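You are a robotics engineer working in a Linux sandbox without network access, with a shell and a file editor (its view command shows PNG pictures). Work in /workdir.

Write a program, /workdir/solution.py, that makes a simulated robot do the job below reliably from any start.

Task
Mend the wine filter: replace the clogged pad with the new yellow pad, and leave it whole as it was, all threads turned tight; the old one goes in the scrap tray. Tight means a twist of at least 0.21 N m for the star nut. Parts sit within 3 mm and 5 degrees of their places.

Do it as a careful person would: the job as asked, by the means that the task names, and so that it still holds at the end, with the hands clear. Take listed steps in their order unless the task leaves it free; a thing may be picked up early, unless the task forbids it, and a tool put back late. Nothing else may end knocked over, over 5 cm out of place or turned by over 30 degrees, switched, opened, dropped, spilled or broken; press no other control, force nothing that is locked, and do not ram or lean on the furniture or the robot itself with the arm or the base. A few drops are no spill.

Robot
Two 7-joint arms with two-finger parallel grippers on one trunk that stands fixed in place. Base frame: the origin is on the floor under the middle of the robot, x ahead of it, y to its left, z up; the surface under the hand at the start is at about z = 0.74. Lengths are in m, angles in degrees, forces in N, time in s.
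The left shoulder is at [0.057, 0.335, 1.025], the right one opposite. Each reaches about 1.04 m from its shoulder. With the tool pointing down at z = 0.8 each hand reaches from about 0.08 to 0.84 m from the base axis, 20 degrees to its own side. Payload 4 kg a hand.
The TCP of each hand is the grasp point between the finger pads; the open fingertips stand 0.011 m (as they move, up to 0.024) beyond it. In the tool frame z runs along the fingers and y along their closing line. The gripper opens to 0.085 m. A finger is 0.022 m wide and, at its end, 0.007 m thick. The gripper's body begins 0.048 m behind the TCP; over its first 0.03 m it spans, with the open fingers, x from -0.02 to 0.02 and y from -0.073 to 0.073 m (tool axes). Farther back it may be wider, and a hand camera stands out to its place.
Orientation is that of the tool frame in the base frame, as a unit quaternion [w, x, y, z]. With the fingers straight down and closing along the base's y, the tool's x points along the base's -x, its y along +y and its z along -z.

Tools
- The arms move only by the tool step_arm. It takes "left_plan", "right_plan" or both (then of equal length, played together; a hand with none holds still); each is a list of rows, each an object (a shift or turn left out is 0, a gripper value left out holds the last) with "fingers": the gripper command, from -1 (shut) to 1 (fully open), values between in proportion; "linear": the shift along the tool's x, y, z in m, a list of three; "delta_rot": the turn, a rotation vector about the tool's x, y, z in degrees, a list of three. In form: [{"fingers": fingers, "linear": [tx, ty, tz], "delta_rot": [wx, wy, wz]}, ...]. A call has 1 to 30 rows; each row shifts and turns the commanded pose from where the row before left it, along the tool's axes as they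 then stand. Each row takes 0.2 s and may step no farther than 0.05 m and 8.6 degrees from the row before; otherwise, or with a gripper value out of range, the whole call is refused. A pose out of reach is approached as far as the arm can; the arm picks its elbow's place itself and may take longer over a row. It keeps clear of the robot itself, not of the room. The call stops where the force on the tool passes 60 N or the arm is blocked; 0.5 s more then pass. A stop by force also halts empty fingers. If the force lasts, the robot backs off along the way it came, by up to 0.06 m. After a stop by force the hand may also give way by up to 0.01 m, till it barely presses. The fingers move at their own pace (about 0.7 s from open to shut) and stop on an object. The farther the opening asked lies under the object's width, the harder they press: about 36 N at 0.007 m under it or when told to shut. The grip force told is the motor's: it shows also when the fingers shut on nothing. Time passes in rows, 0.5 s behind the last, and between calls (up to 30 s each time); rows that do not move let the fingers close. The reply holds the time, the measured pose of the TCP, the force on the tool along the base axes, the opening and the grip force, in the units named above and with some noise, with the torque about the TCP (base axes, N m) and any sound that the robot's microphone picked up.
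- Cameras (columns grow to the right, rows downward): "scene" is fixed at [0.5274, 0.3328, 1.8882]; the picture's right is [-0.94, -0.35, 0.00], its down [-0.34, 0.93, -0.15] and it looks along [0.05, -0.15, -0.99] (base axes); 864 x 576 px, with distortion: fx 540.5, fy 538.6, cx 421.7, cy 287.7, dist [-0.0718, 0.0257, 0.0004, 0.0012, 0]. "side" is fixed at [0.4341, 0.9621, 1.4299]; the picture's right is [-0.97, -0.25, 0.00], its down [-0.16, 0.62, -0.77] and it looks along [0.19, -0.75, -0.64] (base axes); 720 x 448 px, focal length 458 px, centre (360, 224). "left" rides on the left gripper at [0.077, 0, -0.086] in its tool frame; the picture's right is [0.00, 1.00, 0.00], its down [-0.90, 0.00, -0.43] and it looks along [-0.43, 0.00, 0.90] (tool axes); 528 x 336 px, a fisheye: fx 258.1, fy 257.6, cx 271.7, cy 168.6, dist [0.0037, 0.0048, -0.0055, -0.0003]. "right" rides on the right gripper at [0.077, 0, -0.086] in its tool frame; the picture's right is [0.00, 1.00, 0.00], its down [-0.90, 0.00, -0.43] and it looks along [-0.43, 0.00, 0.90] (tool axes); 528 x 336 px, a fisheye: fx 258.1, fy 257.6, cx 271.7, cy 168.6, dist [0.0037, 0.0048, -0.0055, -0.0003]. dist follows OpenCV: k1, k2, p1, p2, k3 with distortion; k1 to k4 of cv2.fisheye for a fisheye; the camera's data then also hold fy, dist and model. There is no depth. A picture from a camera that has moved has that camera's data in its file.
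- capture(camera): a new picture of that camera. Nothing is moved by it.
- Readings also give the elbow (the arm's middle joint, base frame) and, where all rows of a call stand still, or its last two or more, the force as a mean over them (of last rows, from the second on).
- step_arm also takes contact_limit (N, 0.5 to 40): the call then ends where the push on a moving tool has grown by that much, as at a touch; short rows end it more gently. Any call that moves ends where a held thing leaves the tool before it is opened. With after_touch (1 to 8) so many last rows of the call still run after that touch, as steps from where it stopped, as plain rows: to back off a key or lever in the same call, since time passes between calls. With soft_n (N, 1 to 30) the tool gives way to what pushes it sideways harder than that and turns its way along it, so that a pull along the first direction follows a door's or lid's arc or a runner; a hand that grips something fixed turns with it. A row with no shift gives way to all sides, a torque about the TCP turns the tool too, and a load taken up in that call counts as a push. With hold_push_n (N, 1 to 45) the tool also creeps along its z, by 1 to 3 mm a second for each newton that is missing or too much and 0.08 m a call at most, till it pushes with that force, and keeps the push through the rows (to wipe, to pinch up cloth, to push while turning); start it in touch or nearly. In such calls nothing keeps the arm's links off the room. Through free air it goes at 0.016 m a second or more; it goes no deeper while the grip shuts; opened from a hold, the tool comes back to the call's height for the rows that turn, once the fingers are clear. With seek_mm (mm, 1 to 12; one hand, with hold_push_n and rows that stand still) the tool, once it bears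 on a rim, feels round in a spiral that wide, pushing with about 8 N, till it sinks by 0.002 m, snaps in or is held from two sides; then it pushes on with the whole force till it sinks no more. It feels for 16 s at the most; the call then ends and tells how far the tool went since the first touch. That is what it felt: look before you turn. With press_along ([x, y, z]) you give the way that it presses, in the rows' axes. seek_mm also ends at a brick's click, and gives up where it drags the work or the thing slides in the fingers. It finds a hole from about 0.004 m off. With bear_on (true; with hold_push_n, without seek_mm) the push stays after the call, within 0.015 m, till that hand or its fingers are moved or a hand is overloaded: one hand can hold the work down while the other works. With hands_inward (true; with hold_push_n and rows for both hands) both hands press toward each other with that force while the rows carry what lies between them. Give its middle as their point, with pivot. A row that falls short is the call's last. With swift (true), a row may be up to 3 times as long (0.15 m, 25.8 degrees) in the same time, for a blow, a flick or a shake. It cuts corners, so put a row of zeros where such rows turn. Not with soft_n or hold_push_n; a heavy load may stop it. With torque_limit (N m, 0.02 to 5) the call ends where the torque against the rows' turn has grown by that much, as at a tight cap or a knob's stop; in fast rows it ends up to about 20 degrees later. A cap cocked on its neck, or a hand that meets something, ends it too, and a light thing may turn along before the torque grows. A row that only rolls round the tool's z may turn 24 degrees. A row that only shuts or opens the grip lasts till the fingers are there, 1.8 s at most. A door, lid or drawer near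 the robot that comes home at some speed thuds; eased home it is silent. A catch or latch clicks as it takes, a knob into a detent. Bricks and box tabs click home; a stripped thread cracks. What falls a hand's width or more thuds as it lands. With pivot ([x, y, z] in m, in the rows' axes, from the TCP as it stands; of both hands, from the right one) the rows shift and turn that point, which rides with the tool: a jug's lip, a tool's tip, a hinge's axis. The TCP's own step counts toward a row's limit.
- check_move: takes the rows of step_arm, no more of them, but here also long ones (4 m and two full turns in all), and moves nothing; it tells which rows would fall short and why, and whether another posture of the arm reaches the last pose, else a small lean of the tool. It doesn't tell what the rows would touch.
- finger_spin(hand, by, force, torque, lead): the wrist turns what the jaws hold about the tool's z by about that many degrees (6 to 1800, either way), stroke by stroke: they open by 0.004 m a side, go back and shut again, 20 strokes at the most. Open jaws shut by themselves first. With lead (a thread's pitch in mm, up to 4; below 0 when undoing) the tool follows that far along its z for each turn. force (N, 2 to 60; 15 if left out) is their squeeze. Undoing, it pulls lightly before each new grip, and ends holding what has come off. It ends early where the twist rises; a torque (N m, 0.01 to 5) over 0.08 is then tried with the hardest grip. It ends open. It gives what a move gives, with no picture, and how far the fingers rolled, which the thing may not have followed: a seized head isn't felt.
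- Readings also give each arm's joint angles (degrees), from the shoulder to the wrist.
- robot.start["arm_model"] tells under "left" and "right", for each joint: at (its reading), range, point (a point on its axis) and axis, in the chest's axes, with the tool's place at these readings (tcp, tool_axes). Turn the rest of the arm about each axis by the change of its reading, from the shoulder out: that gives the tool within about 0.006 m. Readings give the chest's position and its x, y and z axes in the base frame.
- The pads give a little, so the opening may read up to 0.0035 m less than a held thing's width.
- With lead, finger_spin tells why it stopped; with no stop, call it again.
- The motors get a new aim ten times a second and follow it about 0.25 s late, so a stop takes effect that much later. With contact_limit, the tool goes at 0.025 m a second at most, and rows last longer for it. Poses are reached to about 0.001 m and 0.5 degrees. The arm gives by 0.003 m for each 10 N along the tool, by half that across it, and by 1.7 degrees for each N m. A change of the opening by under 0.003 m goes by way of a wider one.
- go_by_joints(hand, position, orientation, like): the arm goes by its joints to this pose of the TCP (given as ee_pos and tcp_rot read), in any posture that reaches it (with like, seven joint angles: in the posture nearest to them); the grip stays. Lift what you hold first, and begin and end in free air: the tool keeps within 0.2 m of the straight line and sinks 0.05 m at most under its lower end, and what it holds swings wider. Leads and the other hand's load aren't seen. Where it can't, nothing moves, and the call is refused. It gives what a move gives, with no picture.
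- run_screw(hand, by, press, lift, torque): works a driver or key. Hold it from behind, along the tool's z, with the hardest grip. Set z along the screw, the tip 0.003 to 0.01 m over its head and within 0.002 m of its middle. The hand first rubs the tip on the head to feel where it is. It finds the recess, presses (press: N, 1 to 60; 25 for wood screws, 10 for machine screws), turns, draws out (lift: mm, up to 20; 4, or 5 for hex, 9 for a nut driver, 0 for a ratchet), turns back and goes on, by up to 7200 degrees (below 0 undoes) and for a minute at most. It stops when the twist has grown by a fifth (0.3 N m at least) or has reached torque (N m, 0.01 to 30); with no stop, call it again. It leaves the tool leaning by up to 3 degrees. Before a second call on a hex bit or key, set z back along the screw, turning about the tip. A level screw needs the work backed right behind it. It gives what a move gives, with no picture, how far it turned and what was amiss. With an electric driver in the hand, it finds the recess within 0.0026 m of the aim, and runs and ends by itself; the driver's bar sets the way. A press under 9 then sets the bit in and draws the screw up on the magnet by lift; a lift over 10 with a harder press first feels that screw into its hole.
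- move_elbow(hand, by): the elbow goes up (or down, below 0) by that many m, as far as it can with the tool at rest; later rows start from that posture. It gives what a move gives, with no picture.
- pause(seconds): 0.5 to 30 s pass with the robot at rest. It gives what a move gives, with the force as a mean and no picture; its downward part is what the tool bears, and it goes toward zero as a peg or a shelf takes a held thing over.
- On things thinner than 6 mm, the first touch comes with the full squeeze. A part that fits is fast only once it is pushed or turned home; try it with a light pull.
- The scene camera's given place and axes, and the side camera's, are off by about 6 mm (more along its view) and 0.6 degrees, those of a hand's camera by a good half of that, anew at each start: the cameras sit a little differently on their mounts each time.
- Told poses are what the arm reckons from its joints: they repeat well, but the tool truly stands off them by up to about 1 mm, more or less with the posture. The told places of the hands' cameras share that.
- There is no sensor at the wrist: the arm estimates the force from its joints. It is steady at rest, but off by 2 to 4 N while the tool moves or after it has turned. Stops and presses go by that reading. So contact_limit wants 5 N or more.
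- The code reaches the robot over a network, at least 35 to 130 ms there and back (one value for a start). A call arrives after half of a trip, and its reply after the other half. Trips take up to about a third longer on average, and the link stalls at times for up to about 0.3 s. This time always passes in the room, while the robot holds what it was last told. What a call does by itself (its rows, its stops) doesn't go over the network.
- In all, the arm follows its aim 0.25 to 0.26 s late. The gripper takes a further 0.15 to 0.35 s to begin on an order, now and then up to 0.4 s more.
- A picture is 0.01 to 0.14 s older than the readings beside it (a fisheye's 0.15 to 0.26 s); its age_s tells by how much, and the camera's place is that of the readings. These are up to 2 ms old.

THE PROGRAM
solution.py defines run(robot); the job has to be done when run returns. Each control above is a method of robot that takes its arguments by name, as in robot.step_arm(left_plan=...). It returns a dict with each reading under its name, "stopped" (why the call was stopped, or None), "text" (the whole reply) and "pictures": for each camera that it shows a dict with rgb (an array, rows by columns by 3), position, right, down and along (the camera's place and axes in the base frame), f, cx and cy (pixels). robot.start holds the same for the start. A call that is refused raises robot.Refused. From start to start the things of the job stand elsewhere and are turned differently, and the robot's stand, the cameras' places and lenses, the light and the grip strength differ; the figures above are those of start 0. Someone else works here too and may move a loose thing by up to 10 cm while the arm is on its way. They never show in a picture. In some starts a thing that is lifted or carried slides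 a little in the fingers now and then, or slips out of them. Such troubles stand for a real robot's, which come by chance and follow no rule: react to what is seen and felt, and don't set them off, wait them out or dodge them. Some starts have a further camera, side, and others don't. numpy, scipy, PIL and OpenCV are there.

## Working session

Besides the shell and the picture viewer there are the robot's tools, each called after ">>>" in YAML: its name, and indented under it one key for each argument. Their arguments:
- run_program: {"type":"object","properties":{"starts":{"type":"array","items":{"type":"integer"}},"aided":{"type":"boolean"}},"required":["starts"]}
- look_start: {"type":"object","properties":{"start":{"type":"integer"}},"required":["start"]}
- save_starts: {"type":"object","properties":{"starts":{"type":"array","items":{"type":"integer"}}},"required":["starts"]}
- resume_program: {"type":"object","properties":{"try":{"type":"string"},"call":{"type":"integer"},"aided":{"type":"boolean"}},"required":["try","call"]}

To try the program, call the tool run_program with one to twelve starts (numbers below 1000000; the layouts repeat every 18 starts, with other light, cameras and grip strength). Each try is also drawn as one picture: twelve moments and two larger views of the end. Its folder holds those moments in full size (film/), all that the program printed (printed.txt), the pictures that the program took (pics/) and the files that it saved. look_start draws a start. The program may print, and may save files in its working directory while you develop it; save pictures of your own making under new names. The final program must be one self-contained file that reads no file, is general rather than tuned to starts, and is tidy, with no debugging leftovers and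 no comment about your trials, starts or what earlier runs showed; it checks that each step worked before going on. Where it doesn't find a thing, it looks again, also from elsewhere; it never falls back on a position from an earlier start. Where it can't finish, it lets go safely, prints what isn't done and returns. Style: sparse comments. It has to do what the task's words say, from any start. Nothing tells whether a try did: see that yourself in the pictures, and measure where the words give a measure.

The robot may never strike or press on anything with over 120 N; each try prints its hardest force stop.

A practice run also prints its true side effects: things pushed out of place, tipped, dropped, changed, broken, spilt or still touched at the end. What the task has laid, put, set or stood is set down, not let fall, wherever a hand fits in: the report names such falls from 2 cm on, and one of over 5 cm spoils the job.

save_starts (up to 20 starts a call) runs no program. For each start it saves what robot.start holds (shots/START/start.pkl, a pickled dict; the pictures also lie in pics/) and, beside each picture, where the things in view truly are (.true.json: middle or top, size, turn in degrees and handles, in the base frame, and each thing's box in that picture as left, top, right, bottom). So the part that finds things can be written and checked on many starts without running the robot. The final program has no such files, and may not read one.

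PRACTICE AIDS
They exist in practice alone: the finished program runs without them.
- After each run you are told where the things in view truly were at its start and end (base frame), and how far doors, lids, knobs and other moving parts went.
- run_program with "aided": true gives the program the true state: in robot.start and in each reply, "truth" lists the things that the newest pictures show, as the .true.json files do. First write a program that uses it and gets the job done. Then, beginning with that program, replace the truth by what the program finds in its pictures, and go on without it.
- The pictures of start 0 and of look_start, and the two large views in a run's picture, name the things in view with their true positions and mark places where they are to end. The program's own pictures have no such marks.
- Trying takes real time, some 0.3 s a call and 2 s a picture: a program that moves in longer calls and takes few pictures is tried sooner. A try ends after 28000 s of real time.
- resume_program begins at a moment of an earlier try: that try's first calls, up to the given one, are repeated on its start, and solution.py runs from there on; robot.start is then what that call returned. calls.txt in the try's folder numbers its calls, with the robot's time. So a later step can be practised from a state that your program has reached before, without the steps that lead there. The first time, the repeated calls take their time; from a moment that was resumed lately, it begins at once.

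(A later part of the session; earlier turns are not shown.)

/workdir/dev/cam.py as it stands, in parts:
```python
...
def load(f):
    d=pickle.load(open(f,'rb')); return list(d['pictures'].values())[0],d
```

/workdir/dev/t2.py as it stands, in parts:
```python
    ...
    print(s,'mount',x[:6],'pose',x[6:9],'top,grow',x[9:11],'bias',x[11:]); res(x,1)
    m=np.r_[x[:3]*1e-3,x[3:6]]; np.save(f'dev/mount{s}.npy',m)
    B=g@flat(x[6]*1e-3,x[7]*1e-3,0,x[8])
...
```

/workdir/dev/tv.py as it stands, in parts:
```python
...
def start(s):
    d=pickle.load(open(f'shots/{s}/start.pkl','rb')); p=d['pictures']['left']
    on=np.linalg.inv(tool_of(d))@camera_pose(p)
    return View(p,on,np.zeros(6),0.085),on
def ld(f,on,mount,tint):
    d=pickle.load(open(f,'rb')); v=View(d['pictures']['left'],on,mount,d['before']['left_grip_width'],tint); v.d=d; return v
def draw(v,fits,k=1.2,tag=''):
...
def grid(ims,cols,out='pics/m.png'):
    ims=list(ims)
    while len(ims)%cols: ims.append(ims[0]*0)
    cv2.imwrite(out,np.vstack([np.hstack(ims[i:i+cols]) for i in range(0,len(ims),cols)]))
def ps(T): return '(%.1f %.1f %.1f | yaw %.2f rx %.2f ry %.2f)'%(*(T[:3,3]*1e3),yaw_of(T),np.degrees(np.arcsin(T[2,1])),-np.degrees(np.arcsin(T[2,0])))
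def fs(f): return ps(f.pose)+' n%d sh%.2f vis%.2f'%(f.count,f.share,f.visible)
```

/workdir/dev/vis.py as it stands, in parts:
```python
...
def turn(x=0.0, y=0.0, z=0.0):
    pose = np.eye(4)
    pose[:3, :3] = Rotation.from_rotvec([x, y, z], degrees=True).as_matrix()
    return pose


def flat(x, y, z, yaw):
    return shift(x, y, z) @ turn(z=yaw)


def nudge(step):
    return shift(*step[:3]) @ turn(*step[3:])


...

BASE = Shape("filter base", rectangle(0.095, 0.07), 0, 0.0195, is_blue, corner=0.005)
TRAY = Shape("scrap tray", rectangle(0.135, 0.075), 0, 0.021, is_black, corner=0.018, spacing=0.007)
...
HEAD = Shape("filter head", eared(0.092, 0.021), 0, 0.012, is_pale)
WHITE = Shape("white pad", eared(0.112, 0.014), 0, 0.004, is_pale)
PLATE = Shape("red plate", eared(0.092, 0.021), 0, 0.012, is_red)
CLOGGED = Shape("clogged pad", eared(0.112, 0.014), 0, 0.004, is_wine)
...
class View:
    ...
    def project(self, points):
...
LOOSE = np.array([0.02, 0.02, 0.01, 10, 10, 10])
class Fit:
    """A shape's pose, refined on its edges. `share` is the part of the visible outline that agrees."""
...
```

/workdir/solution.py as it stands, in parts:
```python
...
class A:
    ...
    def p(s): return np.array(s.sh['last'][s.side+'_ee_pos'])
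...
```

View /workdir/pics/m.png

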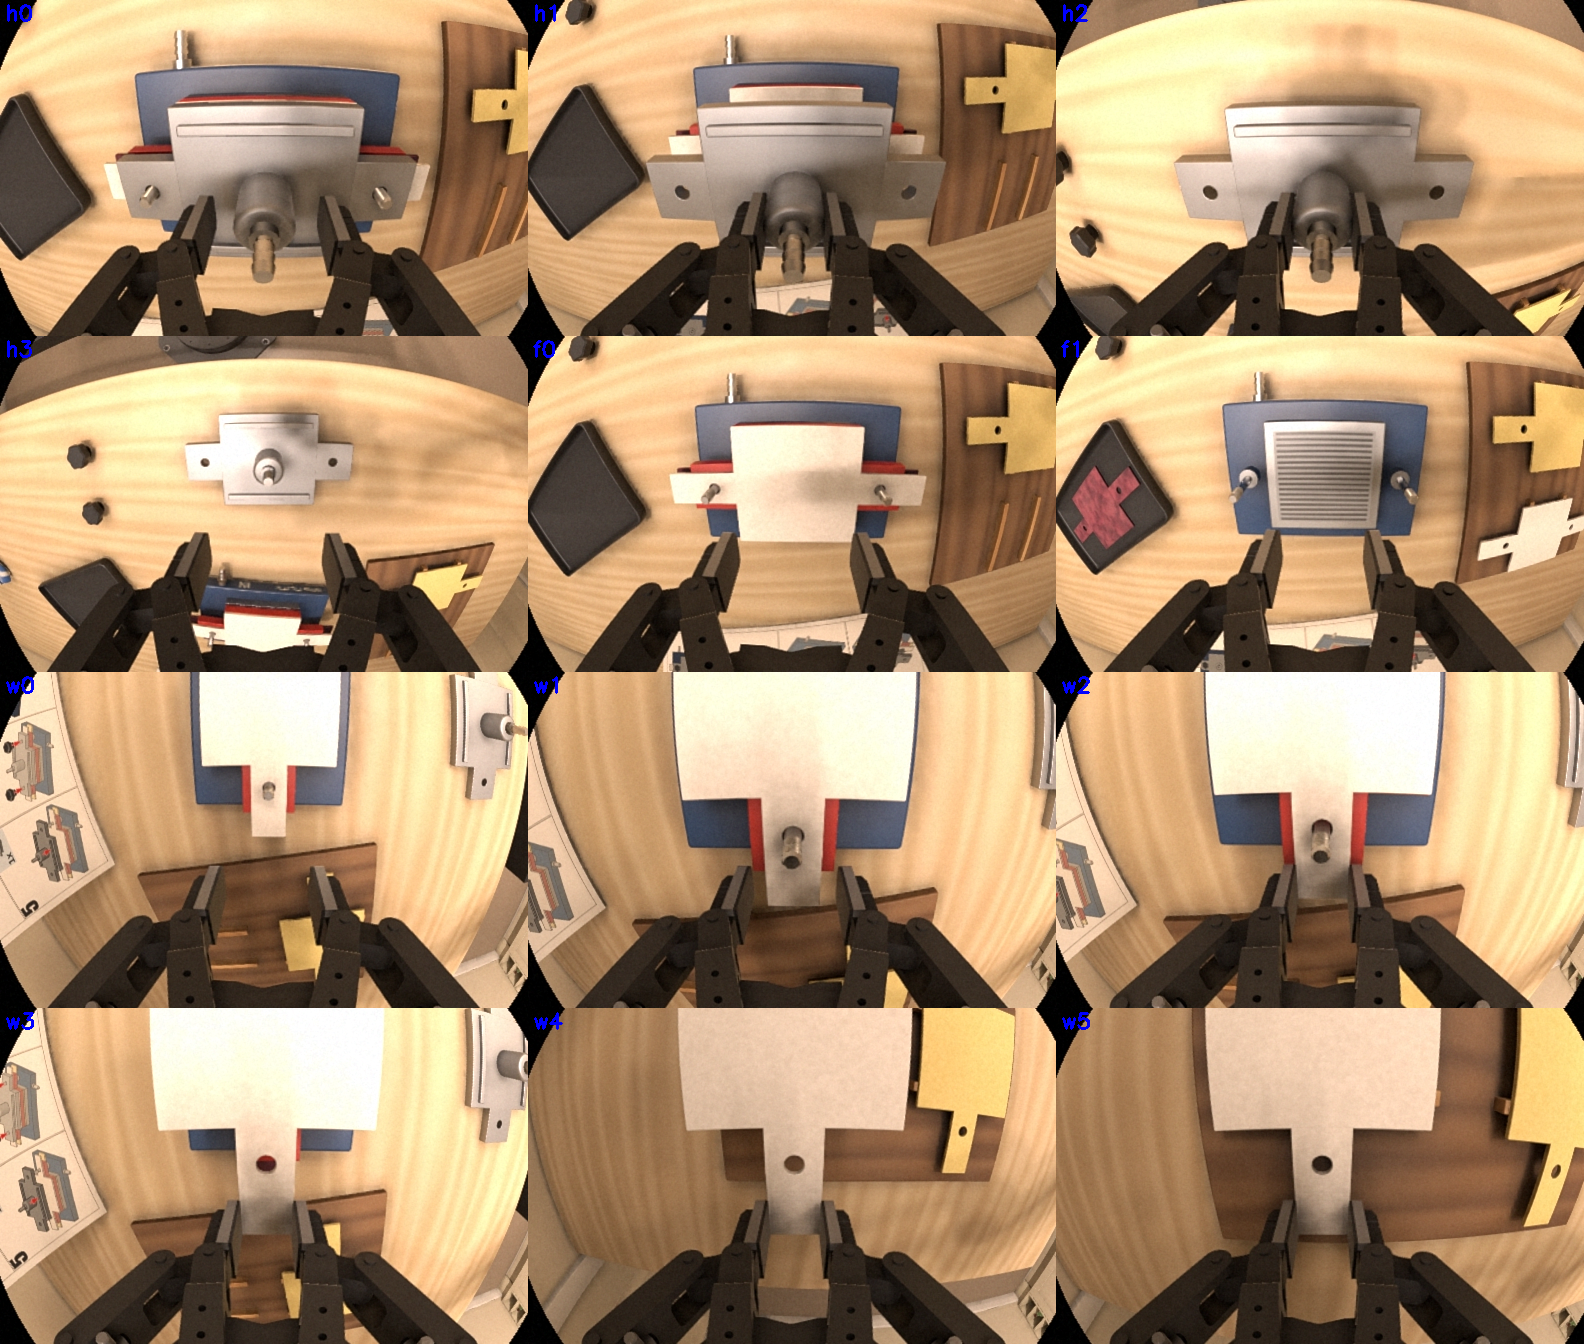

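```bash
cd /workdir && sed -i 's/rectangle(0.095, 0.07), 0, 0.0195/rectangle(0.095, 0.07), 0, 0.022/' dev/vis.py && cat > dev/t4.py <<'E'
from tv import *
R='runs/007_start16/'
v0,on=start(16); m=np.load('dev/mount16.npy')
names={'h':(HEAD,'filter head',0.031),'w':(WHITE,'white pad',0.002),'r':(PLATE,'red filter plate',0.006),'c':(CLOGGED,'clogged pad',0.002)}
ims=[]
for n in 'h0 h1 h2 h3 w0 w1 w3 w4 w6 r0 r1 r3 r4 r5 r6 c0 c1 c3 c4 c6'.split():
    v=ld(R+n+'.pkl',on,m,v0.table_tint); sh,nm,h=names[n[0]]
    t=[t for t in v.d['truth'] if t['name']==nm][0]
    if n[0]=='h': h=0.0365
    g=flat(t['centre'][0],t['centre'][1],t['centre'][2]-h,t['yaw'])
    f=Fit(sh,v,g@nudge([.001,-.001,0,0,0,1]),LOOSE)
    print(n,t['centre'],t['yaw'],t['tilt'],fs(f))
    ims.append(draw(v,[(sh,f)],0.9,n))
grid(ims,4)
E
python3 dev/t4.py
```

```text
h0 [0.61, 0.186, 0.832] -96.0 0 (609.9 186.2 796.4 | yaw -96.12 rx 0.12 ry -0.03) n93 sh0.95 vis0.80
h1 [0.61, 0.186, 0.89] -96.0 0 (611.6 187.2 854.1 | yaw -95.27 rx -1.78 ry -0.54) n47 sh0.57 vis0.67
h2 [0.36, 0.201, 0.777] -90.0 0 (362.5 202.3 740.4 | yaw -89.08 rx -1.84 ry -0.54) n57 sh0.70 vis0.67
h3 [0.36, 0.201, 0.776] -90.0 0 (360.1 201.7 739.0 | yaw -89.58 rx -0.22 ry -0.13) n122 sh1.00 vis1.00
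w0 [0.61, 0.186, 0.794] -96.0 0 (610.2 185.7 792.6 | yaw -96.06 rx -0.21 ry 0.16) n81 sh1.00 vis0.57
w1 [0.61, 0.186, 0.794] -96.0 0 (609.8 184.2 795.8 | yaw -96.04 rx -1.07 ry -0.65) n71 sh0.97 vis0.51
w3 [0.612, 0.185, 0.851] -96.0 0 (611.8 184.2 849.2 | yaw -95.77 rx -0.25 ry 0.61) n58 sh0.95 vis0.43
w4 [0.72, 0.481, 0.851] -87.0 0 (720.3 479.7 848.8 | yaw -86.55 rx -0.24 ry 0.91) n61 sh1.00 vis0.43
w6 [0.72, 0.481, 0.764] -87.0 0 (719.0 479.0 758.0 | yaw -86.70 rx -0.39 ry 0.25) n83 sh1.00 vis0.58
r0 [0.609, 0.186, 0.786] -97.0 0 (608.6 186.3 779.0 | yaw -96.59 rx -0.00 ry 0.74) n63 sh0.80 vis0.65
r1 [0.609, 0.186, 0.786] -97.0 0 (609.9 184.6 781.3 | yaw -96.52 rx 0.42 ry 0.45) n65 sh0.93 vis0.57
r3 [0.611, 0.186, 0.846] -97.0 0 (610.8 185.1 839.7 | yaw -96.45 rx -0.18 ry 0.67) n59 sh1.00 vis0.48
r4 [0.36, 0.448, 0.849] -90.0 0 (359.3 446.8 843.1 | yaw -89.86 rx -0.81 ry 0.52) n55 sh0.93 vis0.48
r5 [0.36, 0.448, 0.746] -90.0 0 (359.9 447.7 740.1 | yaw -90.01 rx -0.09 ry 0.38) n58 sh0.98 vis0.48
r6 [0.36, 0.448, 0.746] -90.0 0 (359.6 447.7 741.5 | yaw -89.97 rx -0.02 ry -0.12) n52 sh0.64 vis0.66
c0 [0.61, 0.186, 0.778] -97.0 0 (610.3 185.8 775.2 | yaw -96.45 rx 0.87 ry 1.36) n82 sh1.00 vis0.58
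c1 [0.61, 0.186, 0.778] -97.0 0 (609.6 184.4 775.7 | yaw -96.43 rx -0.12 ry 0.64) n73 sh1.00 vis0.51
c3 [0.61, 0.186, 0.838] -97.0 0 (610.5 185.0 835.6 | yaw -96.46 rx 0.14 ry 0.71) n59 sh0.98 vis0.42
c4 [0.627, -0.153, 0.84] -69.0 0 (627.2 -153.7 836.8 | yaw -68.25 rx -0.05 ry 0.39) n60 sh1.00 vis0.42
c6 [0.627, -0.153, 0.746] -68.0 0 (625.4 -152.5 741.9 | yaw -68.15 rx 1.04 ry 1.12) n81 sh0.95 vis0.60
```

View /workdir/pics/m.png

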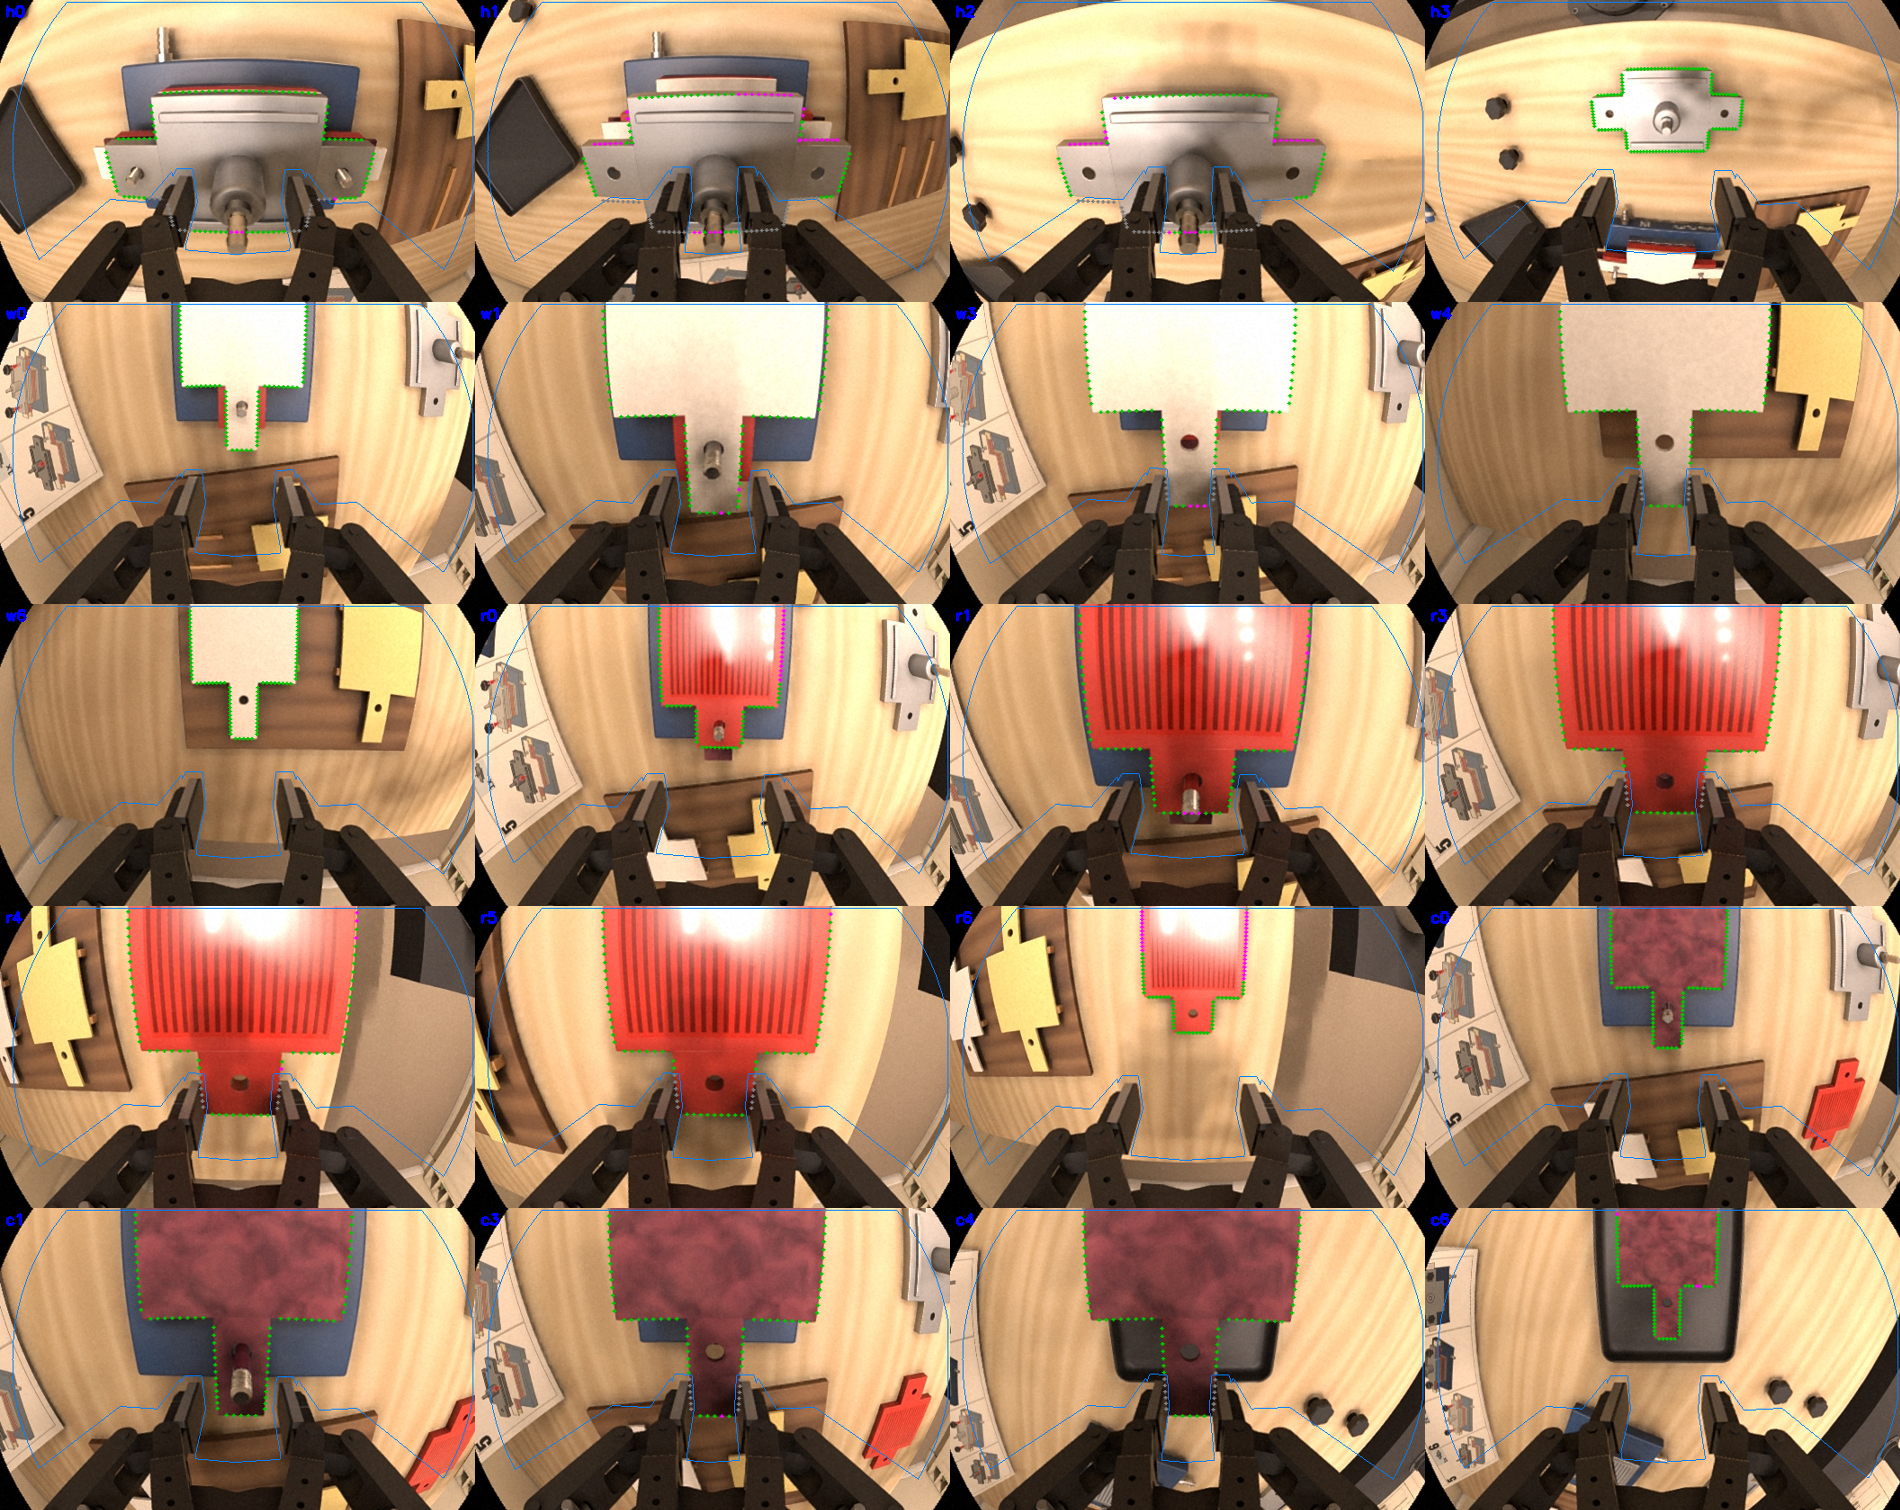

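```bash
cd /workdir && python3 - <<'E'
import json,glob,numpy as np
S=np.array([0.057,0.335,1.025])
def r(p,z): return np.linalg.norm([p[0]-S[0],p[1]-S[1],z+0.3095-S[2]])
for s in range(18):
    T={}
    for f in glob.glob(f'shots/{s}/pics/*.true.json'):
        d=json.load(open(f)); d=d if isinstance(d,list) else d.get('things',d)
        for t in d: T.setdefault(t['name'],t)
    if s==0: print([(k,v.get('centre'),v.get('size')) for k,v in T.items()])
    def ax(t): a=np.radians(t['yaw']+180); return np.array([np.cos(a),np.sin(a)])
    h=T['filter head'];c=np.array(h['centre'][:2]);u=ax(h)
    tr=T['scrap tray'];y=[v for k,v in T.items() if 'yellow' in k][0]; uy=ax(y); cy=np.array(y['centre'][:2]); sp=cy+0.15*np.array([uy[1],-uy[0]])
    lf=[v for k,v in T.items() if 'leaf' in k or 'guide' in k or 'instr' in k]
    print(s,'filter',c,round(h['yaw']+180),'nuts %.3f %.3f'%(r(c+.07*u,.86),r(c-.07*u,.86)),'tabs %.3f %.3f'%(r(c+.106*u,.87),r(c-.106*u,.87)),'tray %.3f'%r(np.array(tr['centre'][:2])+.099*ax(tr),.80),'spare %.3f %.3f'%(r(sp+.106*uy,.87),r(sp-.106*uy,.87)),[(l['centre'],l['yaw']) for l in lf])
E
grep -h "out of reach" -r runs/*/printed.txt | cut -c1-420 | head; cat runs/006_start16/solution.py | sed -n '/^def run/,$p'
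```

```text
[('filter base', [0.699, 0.195, 0.78], [0.19, 0.167, 0.08]), ('yellow pad', [0.582, 0.49, 0.764], [0.224, 0.104, 0.004]), ('red filter plate', [0.713, 0.193, 0.786], [0.184, 0.104, 0.012]), ('white pad', [0.713, 0.193, 0.794], [0.224, 0.104, 0.004]), ('filter head', [0.713, 0.193, 0.832], [0.184, 0.104, 0.073]), ('star nut', [0.719, 0.263, 0.821], [0.033, 0.029, 0.026]), ('clogged pad', [0.713, 0.193, 0.778], [0.224, 0.104, 0.004]), ('scrap', None, [0.264, 0.144]), ('scrap tray', [0.624, -0.158, 0.751], [0.27, 0.15, 0.022])]
0 filter [0.713 0.193] 84 nuts 0.683 0.697 tabs 0.686 0.708 tray 0.707 spare 0.738 0.700 []
1 filter [0.655 0.091] 81 nuts 0.650 0.681 tabs 0.649 0.695 tray 0.685 spare 0.653 0.613 []
2 filter [0.537 0.174] 125 nuts 0.474 0.582 tabs 0.453 0.615 tray 0.629 spare 0.716 0.673 []
3 filter [0.693 0.148] 83 nuts 0.671 0.693 tabs 0.672 0.705 tray 0.702 spare 0.747 0.686 []
4 filter [0.657 0.157] 59 nuts 0.663 0.629 tabs 0.678 0.627 tray 0.664 spare 0.712 0.703 []
5 filter [0.656 0.172] 68 nuts 0.649 0.633 tabs 0.660 0.636 tray 0.729 spare 0.752 0.725 []
6 filter [0.671 0.108] 87 nuts 0.654 0.694 tabs 0.650 0.711 tray 0.670 spare 0.661 0.667 []
7 filter [0.595 0.118] 61 nuts 0.610 0.594 tabs 0.622 0.597 tray 0.651 spare 0.698 0.646 []
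8 filter [0.67  0.108] 86 nuts 0.654 0.692 tabs 0.651 0.708 tray 0.672 spare 0.653 0.646 []
9 filter [0.684 0.167] 67 nuts 0.678 0.659 tabs 0.690 0.661 tray 0.626 spare 0.731 0.710 []
10 filter [0.706 0.165] 87 nuts 0.676 0.703 tabs 0.676 0.717 tray 0.635 spare 0.739 0.664 []
11 filter [0.675 0.164] 65 nuts 0.672 0.650 tabs 0.685 0.651 tray 0.622 spare 0.676 0.630 []
12 filter [0.629 0.158] 109 nuts 0.579 0.659 tabs 0.564 0.685 tray 0.698 spare 0.761 0.712 []
13 filter [0.628 0.2  ] 94 nuts 0.588 0.628 tabs 0.585 0.645 tray 0.672 spare 0.733 0.708 []
14 filter [0.64  0.171] 128 nuts 0.569 0.679 tabs 0.546 0.711 tray 0.650 spare 0.715 0.695 []
15 filter [0.627 0.215] 79 nuts 0.603 0.605 tabs 0.610 0.613 tray 0.667 spare 0.760 0.722 []
16 filter [0.61  0.186] 84 nuts 0.584 0.605 tabs 0.586 0.618 tray 0.667 spare 0.720 0.686 []
17 filter [0.527 0.137] 77 nuts 0.523 0.546 tabs 0.526 0.560 tray 0.652 spare 0.691 0.634 []
go [0.61  0.186 0.92 ] t 9.6 left [0.6084, 0.1861, 0.9193] [  0.   -0.4 -54.9] F [0.7, 1.8, -2.6] T [-0.39, 0.26, 0.04] w 0.0851 0.1 None [] ['left hand out of reach, approached as far as the arm can: row 15 (row 15: joint 6, 7 at its end (1 is at the shoulder); short by 0.001 m and 4.0 degrees)', "left joints allow a turn about the tool's z of: [0.0, -350.0]"]
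go [0.61  0.256 0.87 ] t 10.4 left [0.6076, 0.1863, 0.9199] [  0.   -0.4 -54.8] F [-0.1, 1.3, -3.3] T [-0.19, 0.19, -0.07] w 0.0851 0.0 None [] ['left hand out of reach, approached as far as the arm can: row 1 (row 1: joint 6, 7 at its end (1 is at the shoulder); short by 0.014 m and 7.0 degrees)', "left joints allow a turn about the tool's z of: [0.0, -350.0]"]
go [0.61  0.256 0.95 ] t 11.3 left [0.6067, 0.1865, 0.9195] [  0.1  -0.4 -55.3] F [0.6, 1.3, -2.7] T [-0.3, 0.27, -0.08] w 0.0851 0.1 None [] ['left hand out of reach, approached as far as the arm can: row 1 (row 1: joint 6, 7 at its end (1 is at the shoulder); short by 0.012 m and 7.0 degrees)', "left joints allow a turn about the tool's z of: [0.0, -350.0]"]
go t90.8/225 [0.4206 0.0025 0.8997] e [ 0.6  2.5 -0.3] [0.1 0.3 0.3] j7 95.3 F [0.8, 1.7, 0.5] T [-0.22, 0.26, 0.07] w 0.0196 0.2  ['left hand out of reach, approached as far as the arm can: row 9 (row 9: the arm would meet the other arm; short by 0.003 m and 0.0 degrees)']
go t92.4/227 [0.4205 0.0001 0.8319] e [ 0.5  0.1 46.9] [-0.1  0.1  0. ] j7 99.2 F [0.0, -0.4, 0.8] T [0.12, 0.02, -0.14] w 0.0196 0.1  ['left hand out of reach, approached as far as the arm can: row 2 (row 2: the arm would meet the other arm; short by 0.008 m and 0.0 degrees)']
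go t103.8/240 [0.4206 0.0009 0.8853] e [ 0.6  0.9 -4.7] [-0.1 -0.   0. ] j7 110.6 F [0.2, -0.2, 0.0] T [-0.06, -0.06, 0.04] w 0.0496 0.1  ['left hand out of reach, approached as far as the arm can: row 2 (row 2: the arm would meet the other arm; short by 0.008 m and 0.0 degrees)']
go t172.6/346 [ 0.4924 -0.0022  0.8992] e [72.4 77.8 -0.8] [ 0.2 -0.6 -2.5] j7 104.5 F [0.1, 1.4, 0.0] T [-0.31, -0.03, 0.21] w 0.0204 0.0  ['left hand out of reach, approached as far as the arm can: row 5 (row 5: the arm would meet the other arm; short by 0.031 m and 1.0 degrees)']
go t173.3/347 [ 0.4928 -0.0018  0.899 ] e [ 72.8  78.2 114. ] [-0.1  0.1 -0. ] j7 104.6 F [0.6, 2.1, 0.1] T [-0.44, 0.0, 0.19] w 0.0204 0.1  ['left hand out of reach, approached as far as the arm can: row 1 (row 1: the arm would meet the other arm; short by 0.039 m and 0.0 degrees)']
roll60 t19.9/28 [0.7191 0.2634 0.9108] e [0.1 0.4 0.8] [ 0.   0.  10.8] j7 175.2 F [0.9, -0.3, 0.8] T [-0.11, 0.2, 0.2] w 0.0471 0.1  ['left hand out of reach, approached as far as the arm can: row 3 (row 3: joint 7 at its end (1 is at the shoulder); short by 0.0 m and 11.0 degrees)']
roll60 t151.3/298 [0.7046 0.1234 0.9108] e [-1.4 -0.6  0.8] [-0.3 -0.   2.6] j7 175.5 F [-1.4, 0.1, -0.9] T [0.05, 0.08, 0.15] w 0.0471 0.2  ['left hand out of reach, approached as far as the arm can: row 3 (row 3: joint 7 at its end (1 is at the shoulder); short by 0.0 m and 3.0 degrees)']
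def run(robot):
    sh={'last':robot.start,'truth':robot.start['truth']}
    Rr=A(robot,'right',sh); Rr.go([0.36,-0.52,1.08],Rz(0)@DOWN)
    L=A(robot,'left',sh)
    h=things(sh,'filter head')[0]; c=np.array(h['centre']); yaw=h['yaw']+90
    nuts=sorted([np.array(n['centre']) for n in things(sh,'star nut')],key=lambda n:-n[1])
    for j,(a,z,dx) in enumerate([(0,0.93,0),(90,0.93,0),(180,0.95,0.0),(90,1.0,0.05)]):
        Rv=Rz(yaw+a)@DOWN
        L.go(np.r_[c[:2],z]-Rv[:,0]*dx,Rv); L.cap('v%d'%j)
    for i,n in enumerate(nuts):
        R=Rz(yaw+30)@DOWN
        L.go([n[0],n[1],0.91],R,fingers=0.1); L.roll(60)
        L.go([n[0],n[1],0.839],step=0.02)
        for k in range(16):
            L.grip(0.02)
            L.roll(-300,-0.00104)
            if k>=4:
                z0=L.p[2]
                L.play([{'linear':[0,0,-0.002]}]*2+[{}],'pull')
                if L.p[2]-z0>0.002: break
                L.play([{'linear':[0,0,0.004]}],'back')
            L.grip(0.041)
            L.roll(300)
        print('strokes',k+1)
        L.cap('n%d_0'%i); tr(sh,'star nut','filter base')
        L.go(L.cp+[0,0,0.05],step=0.015); L.roll(200)
        L.cap('n%d_1'%i); tr(sh,'star nut','filter base')
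        P=[0.34+0.08*i,-0.04]
        L.go(P+[0.9],Rz(0)@DOWN)
        L.go(P+[0.785])
        L.go(P+[0.76],step=0.005,contact_limit=6)
        L.cap('n%d_2'%i); tr(sh,'star nut','filter base')
        L.grip(0.05)
        L.go(L.cp+[0,0,0.14])
        L.cap('n%d_3'%i); tr(sh,'star nut','filter base')
    L.go(np.r_[c[:2],0.93],Rz(yaw)@DOWN); L.cap('w0')
```

View /workdir/start0/pics/000_side.png

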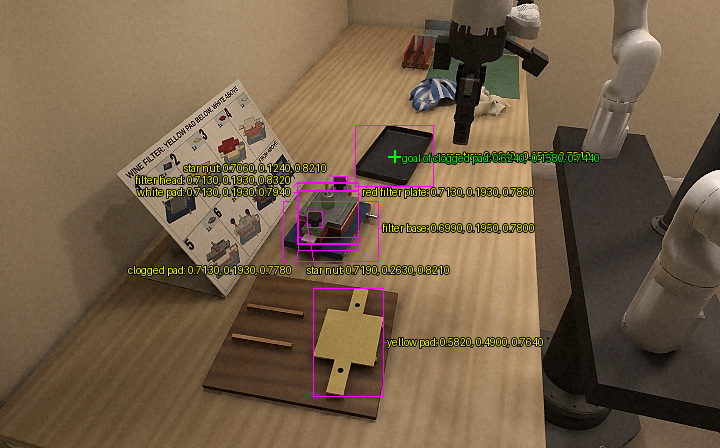

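```bash
cd /workdir && cat > dev/t5.py <<'E'
from tv import *
ims=[]
for s in (16,0):
  v0,on=start(s); m=np.load(f'dev/mount{s}.npy')
  for n in ('n0_0','n0_1','n0_2','n0_3','n1_1','n1_3'):
    v=ld(f'runs/006_start{s}/{n}.pkl',on,m,v0.table_tint)
    T=[t for t in v.d['truth'] if t['name']=='star nut']; t=min(T,key=lambda t:np.linalg.norm(np.array(t['centre'][:2])-v.tool[:2,3]))
    c=v.project(np.array(t['centre'])); x,y=int(c[0]),int(c[1])
    print(s,n,t['centre'],t['yaw'],t['tilt'],ps(v.tool@turn(y=180)))
    k=3 if n[-1]!='3' else 6; r=180//k
    im=v.rgb[max(0,y-r):y+r,x-r:x+r,::-1]; im=(255*(im/255)**0.6).astype(np.uint8); im=cv2.resize(im,(360,360),interpolation=cv2.INTER_CUBIC); cv2.putText(im,n,(5,20),0,0.7,(255,0,0),2); ims.append(im)
grid(ims,6 )
E
python3 dev/t5.py; sed -n '/^def run/,$p' runs/008_start16/solution.py
```

```text
16 n0_0 [0.618, 0.257, 0.834] 144.0 0 (618.0 256.4 854.4 | yaw -96.11 rx -0.15 ry 0.27)
16 n0_1 [0.618, 0.256, 0.883] -55.0 0 (618.5 256.2 904.5 | yaw 64.17 rx -0.34 ry -0.17)
16 n0_2 [0.34, -0.04, 0.753] -120.0 0 (339.8 -40.2 774.6 | yaw -0.15 rx 0.14 ry -0.06)
16 n0_3 [0.34, -0.04, 0.753] -120.0 0 (340.3 -39.8 914.7 | yaw -0.20 rx 0.08 ry -0.08)
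16 n1_1 [0.603, 0.119, 0.883] -55.0 0 (602.6 117.6 902.1 | yaw 64.50 rx -0.23 ry 0.13)
16 n1_3 [0.422, -0.041, 0.753] -120.0 0 (420.1 -39.7 912.1 | yaw 0.08 rx -0.24 ry 0.14)
0 n0_0 [0.719, 0.263, 0.833] 155.0 0 (718.5 264.0 852.9 | yaw -85.33 rx 0.25 ry 0.16)
0 n0_1 [0.719, 0.263, 0.884] -45.0 0 (718.9 263.3 903.6 | yaw 74.88 rx -0.17 ry 0.24)
0 n0_2 [0.341, -0.04, 0.753] -120.0 0 (340.2 -39.3 770.0 | yaw -0.05 rx -0.07 ry 0.08)
0 n0_3 [0.341, -0.04, 0.753] -120.0 0 (338.7 -38.7 910.4 | yaw -0.03 rx -0.12 ry 0.06)
0 n1_1 [0.706, 0.123, 0.883] -53.0 0 (706.5 124.2 903.3 | yaw 66.90 rx -0.26 ry -0.04)
0 n1_3 [0.421, -0.041, 0.753] -119.0 0 (421.1 -41.1 913.5 | yaw 0.33 rx 0.21 ry -0.02)
def run(robot):
    sh={'last':robot.start,'truth':robot.start['truth']}
    Rr=A(robot,'right',sh); Rr.go([0.36,-0.52,1.08],Rz(0)@DOWN)
    L=A(robot,'left',sh)
    h=things(sh,'filter head')[0]; c=np.array(h['centre']); yaw=h['yaw']+90
    L.go([0.52,0.15,1.05],Rz(0)@DOWN@Ry(-12)); L.note(robot.pause(seconds=0.5),'p'); L.cap('s0')
    for j,(a,z,dx,dy) in enumerate([(0,0.93,0.03,0),(90,0.93,0.03,0),(180,0.93,0.03,0),(180,0.97,0.06,-0.03),(90,0.9,0.06,0.03),(0,0.9,0.06,0.0),(0,1.0,0.0,0.0)]):
        Rv=Rz(yaw+a)@DOWN
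        L.go(np.r_[c[:2],z]-Rv[:,0]*dx+Rv[:,1]*dy,Rv)
        if j<3: L.cap('u%d'%j)
        L.note(robot.pause(seconds=0.5),'p'); L.cap('v%d'%j)
        if j<3: L.note(robot.pause(seconds=1.5),'p'); L.cap('w%d'%j)
```

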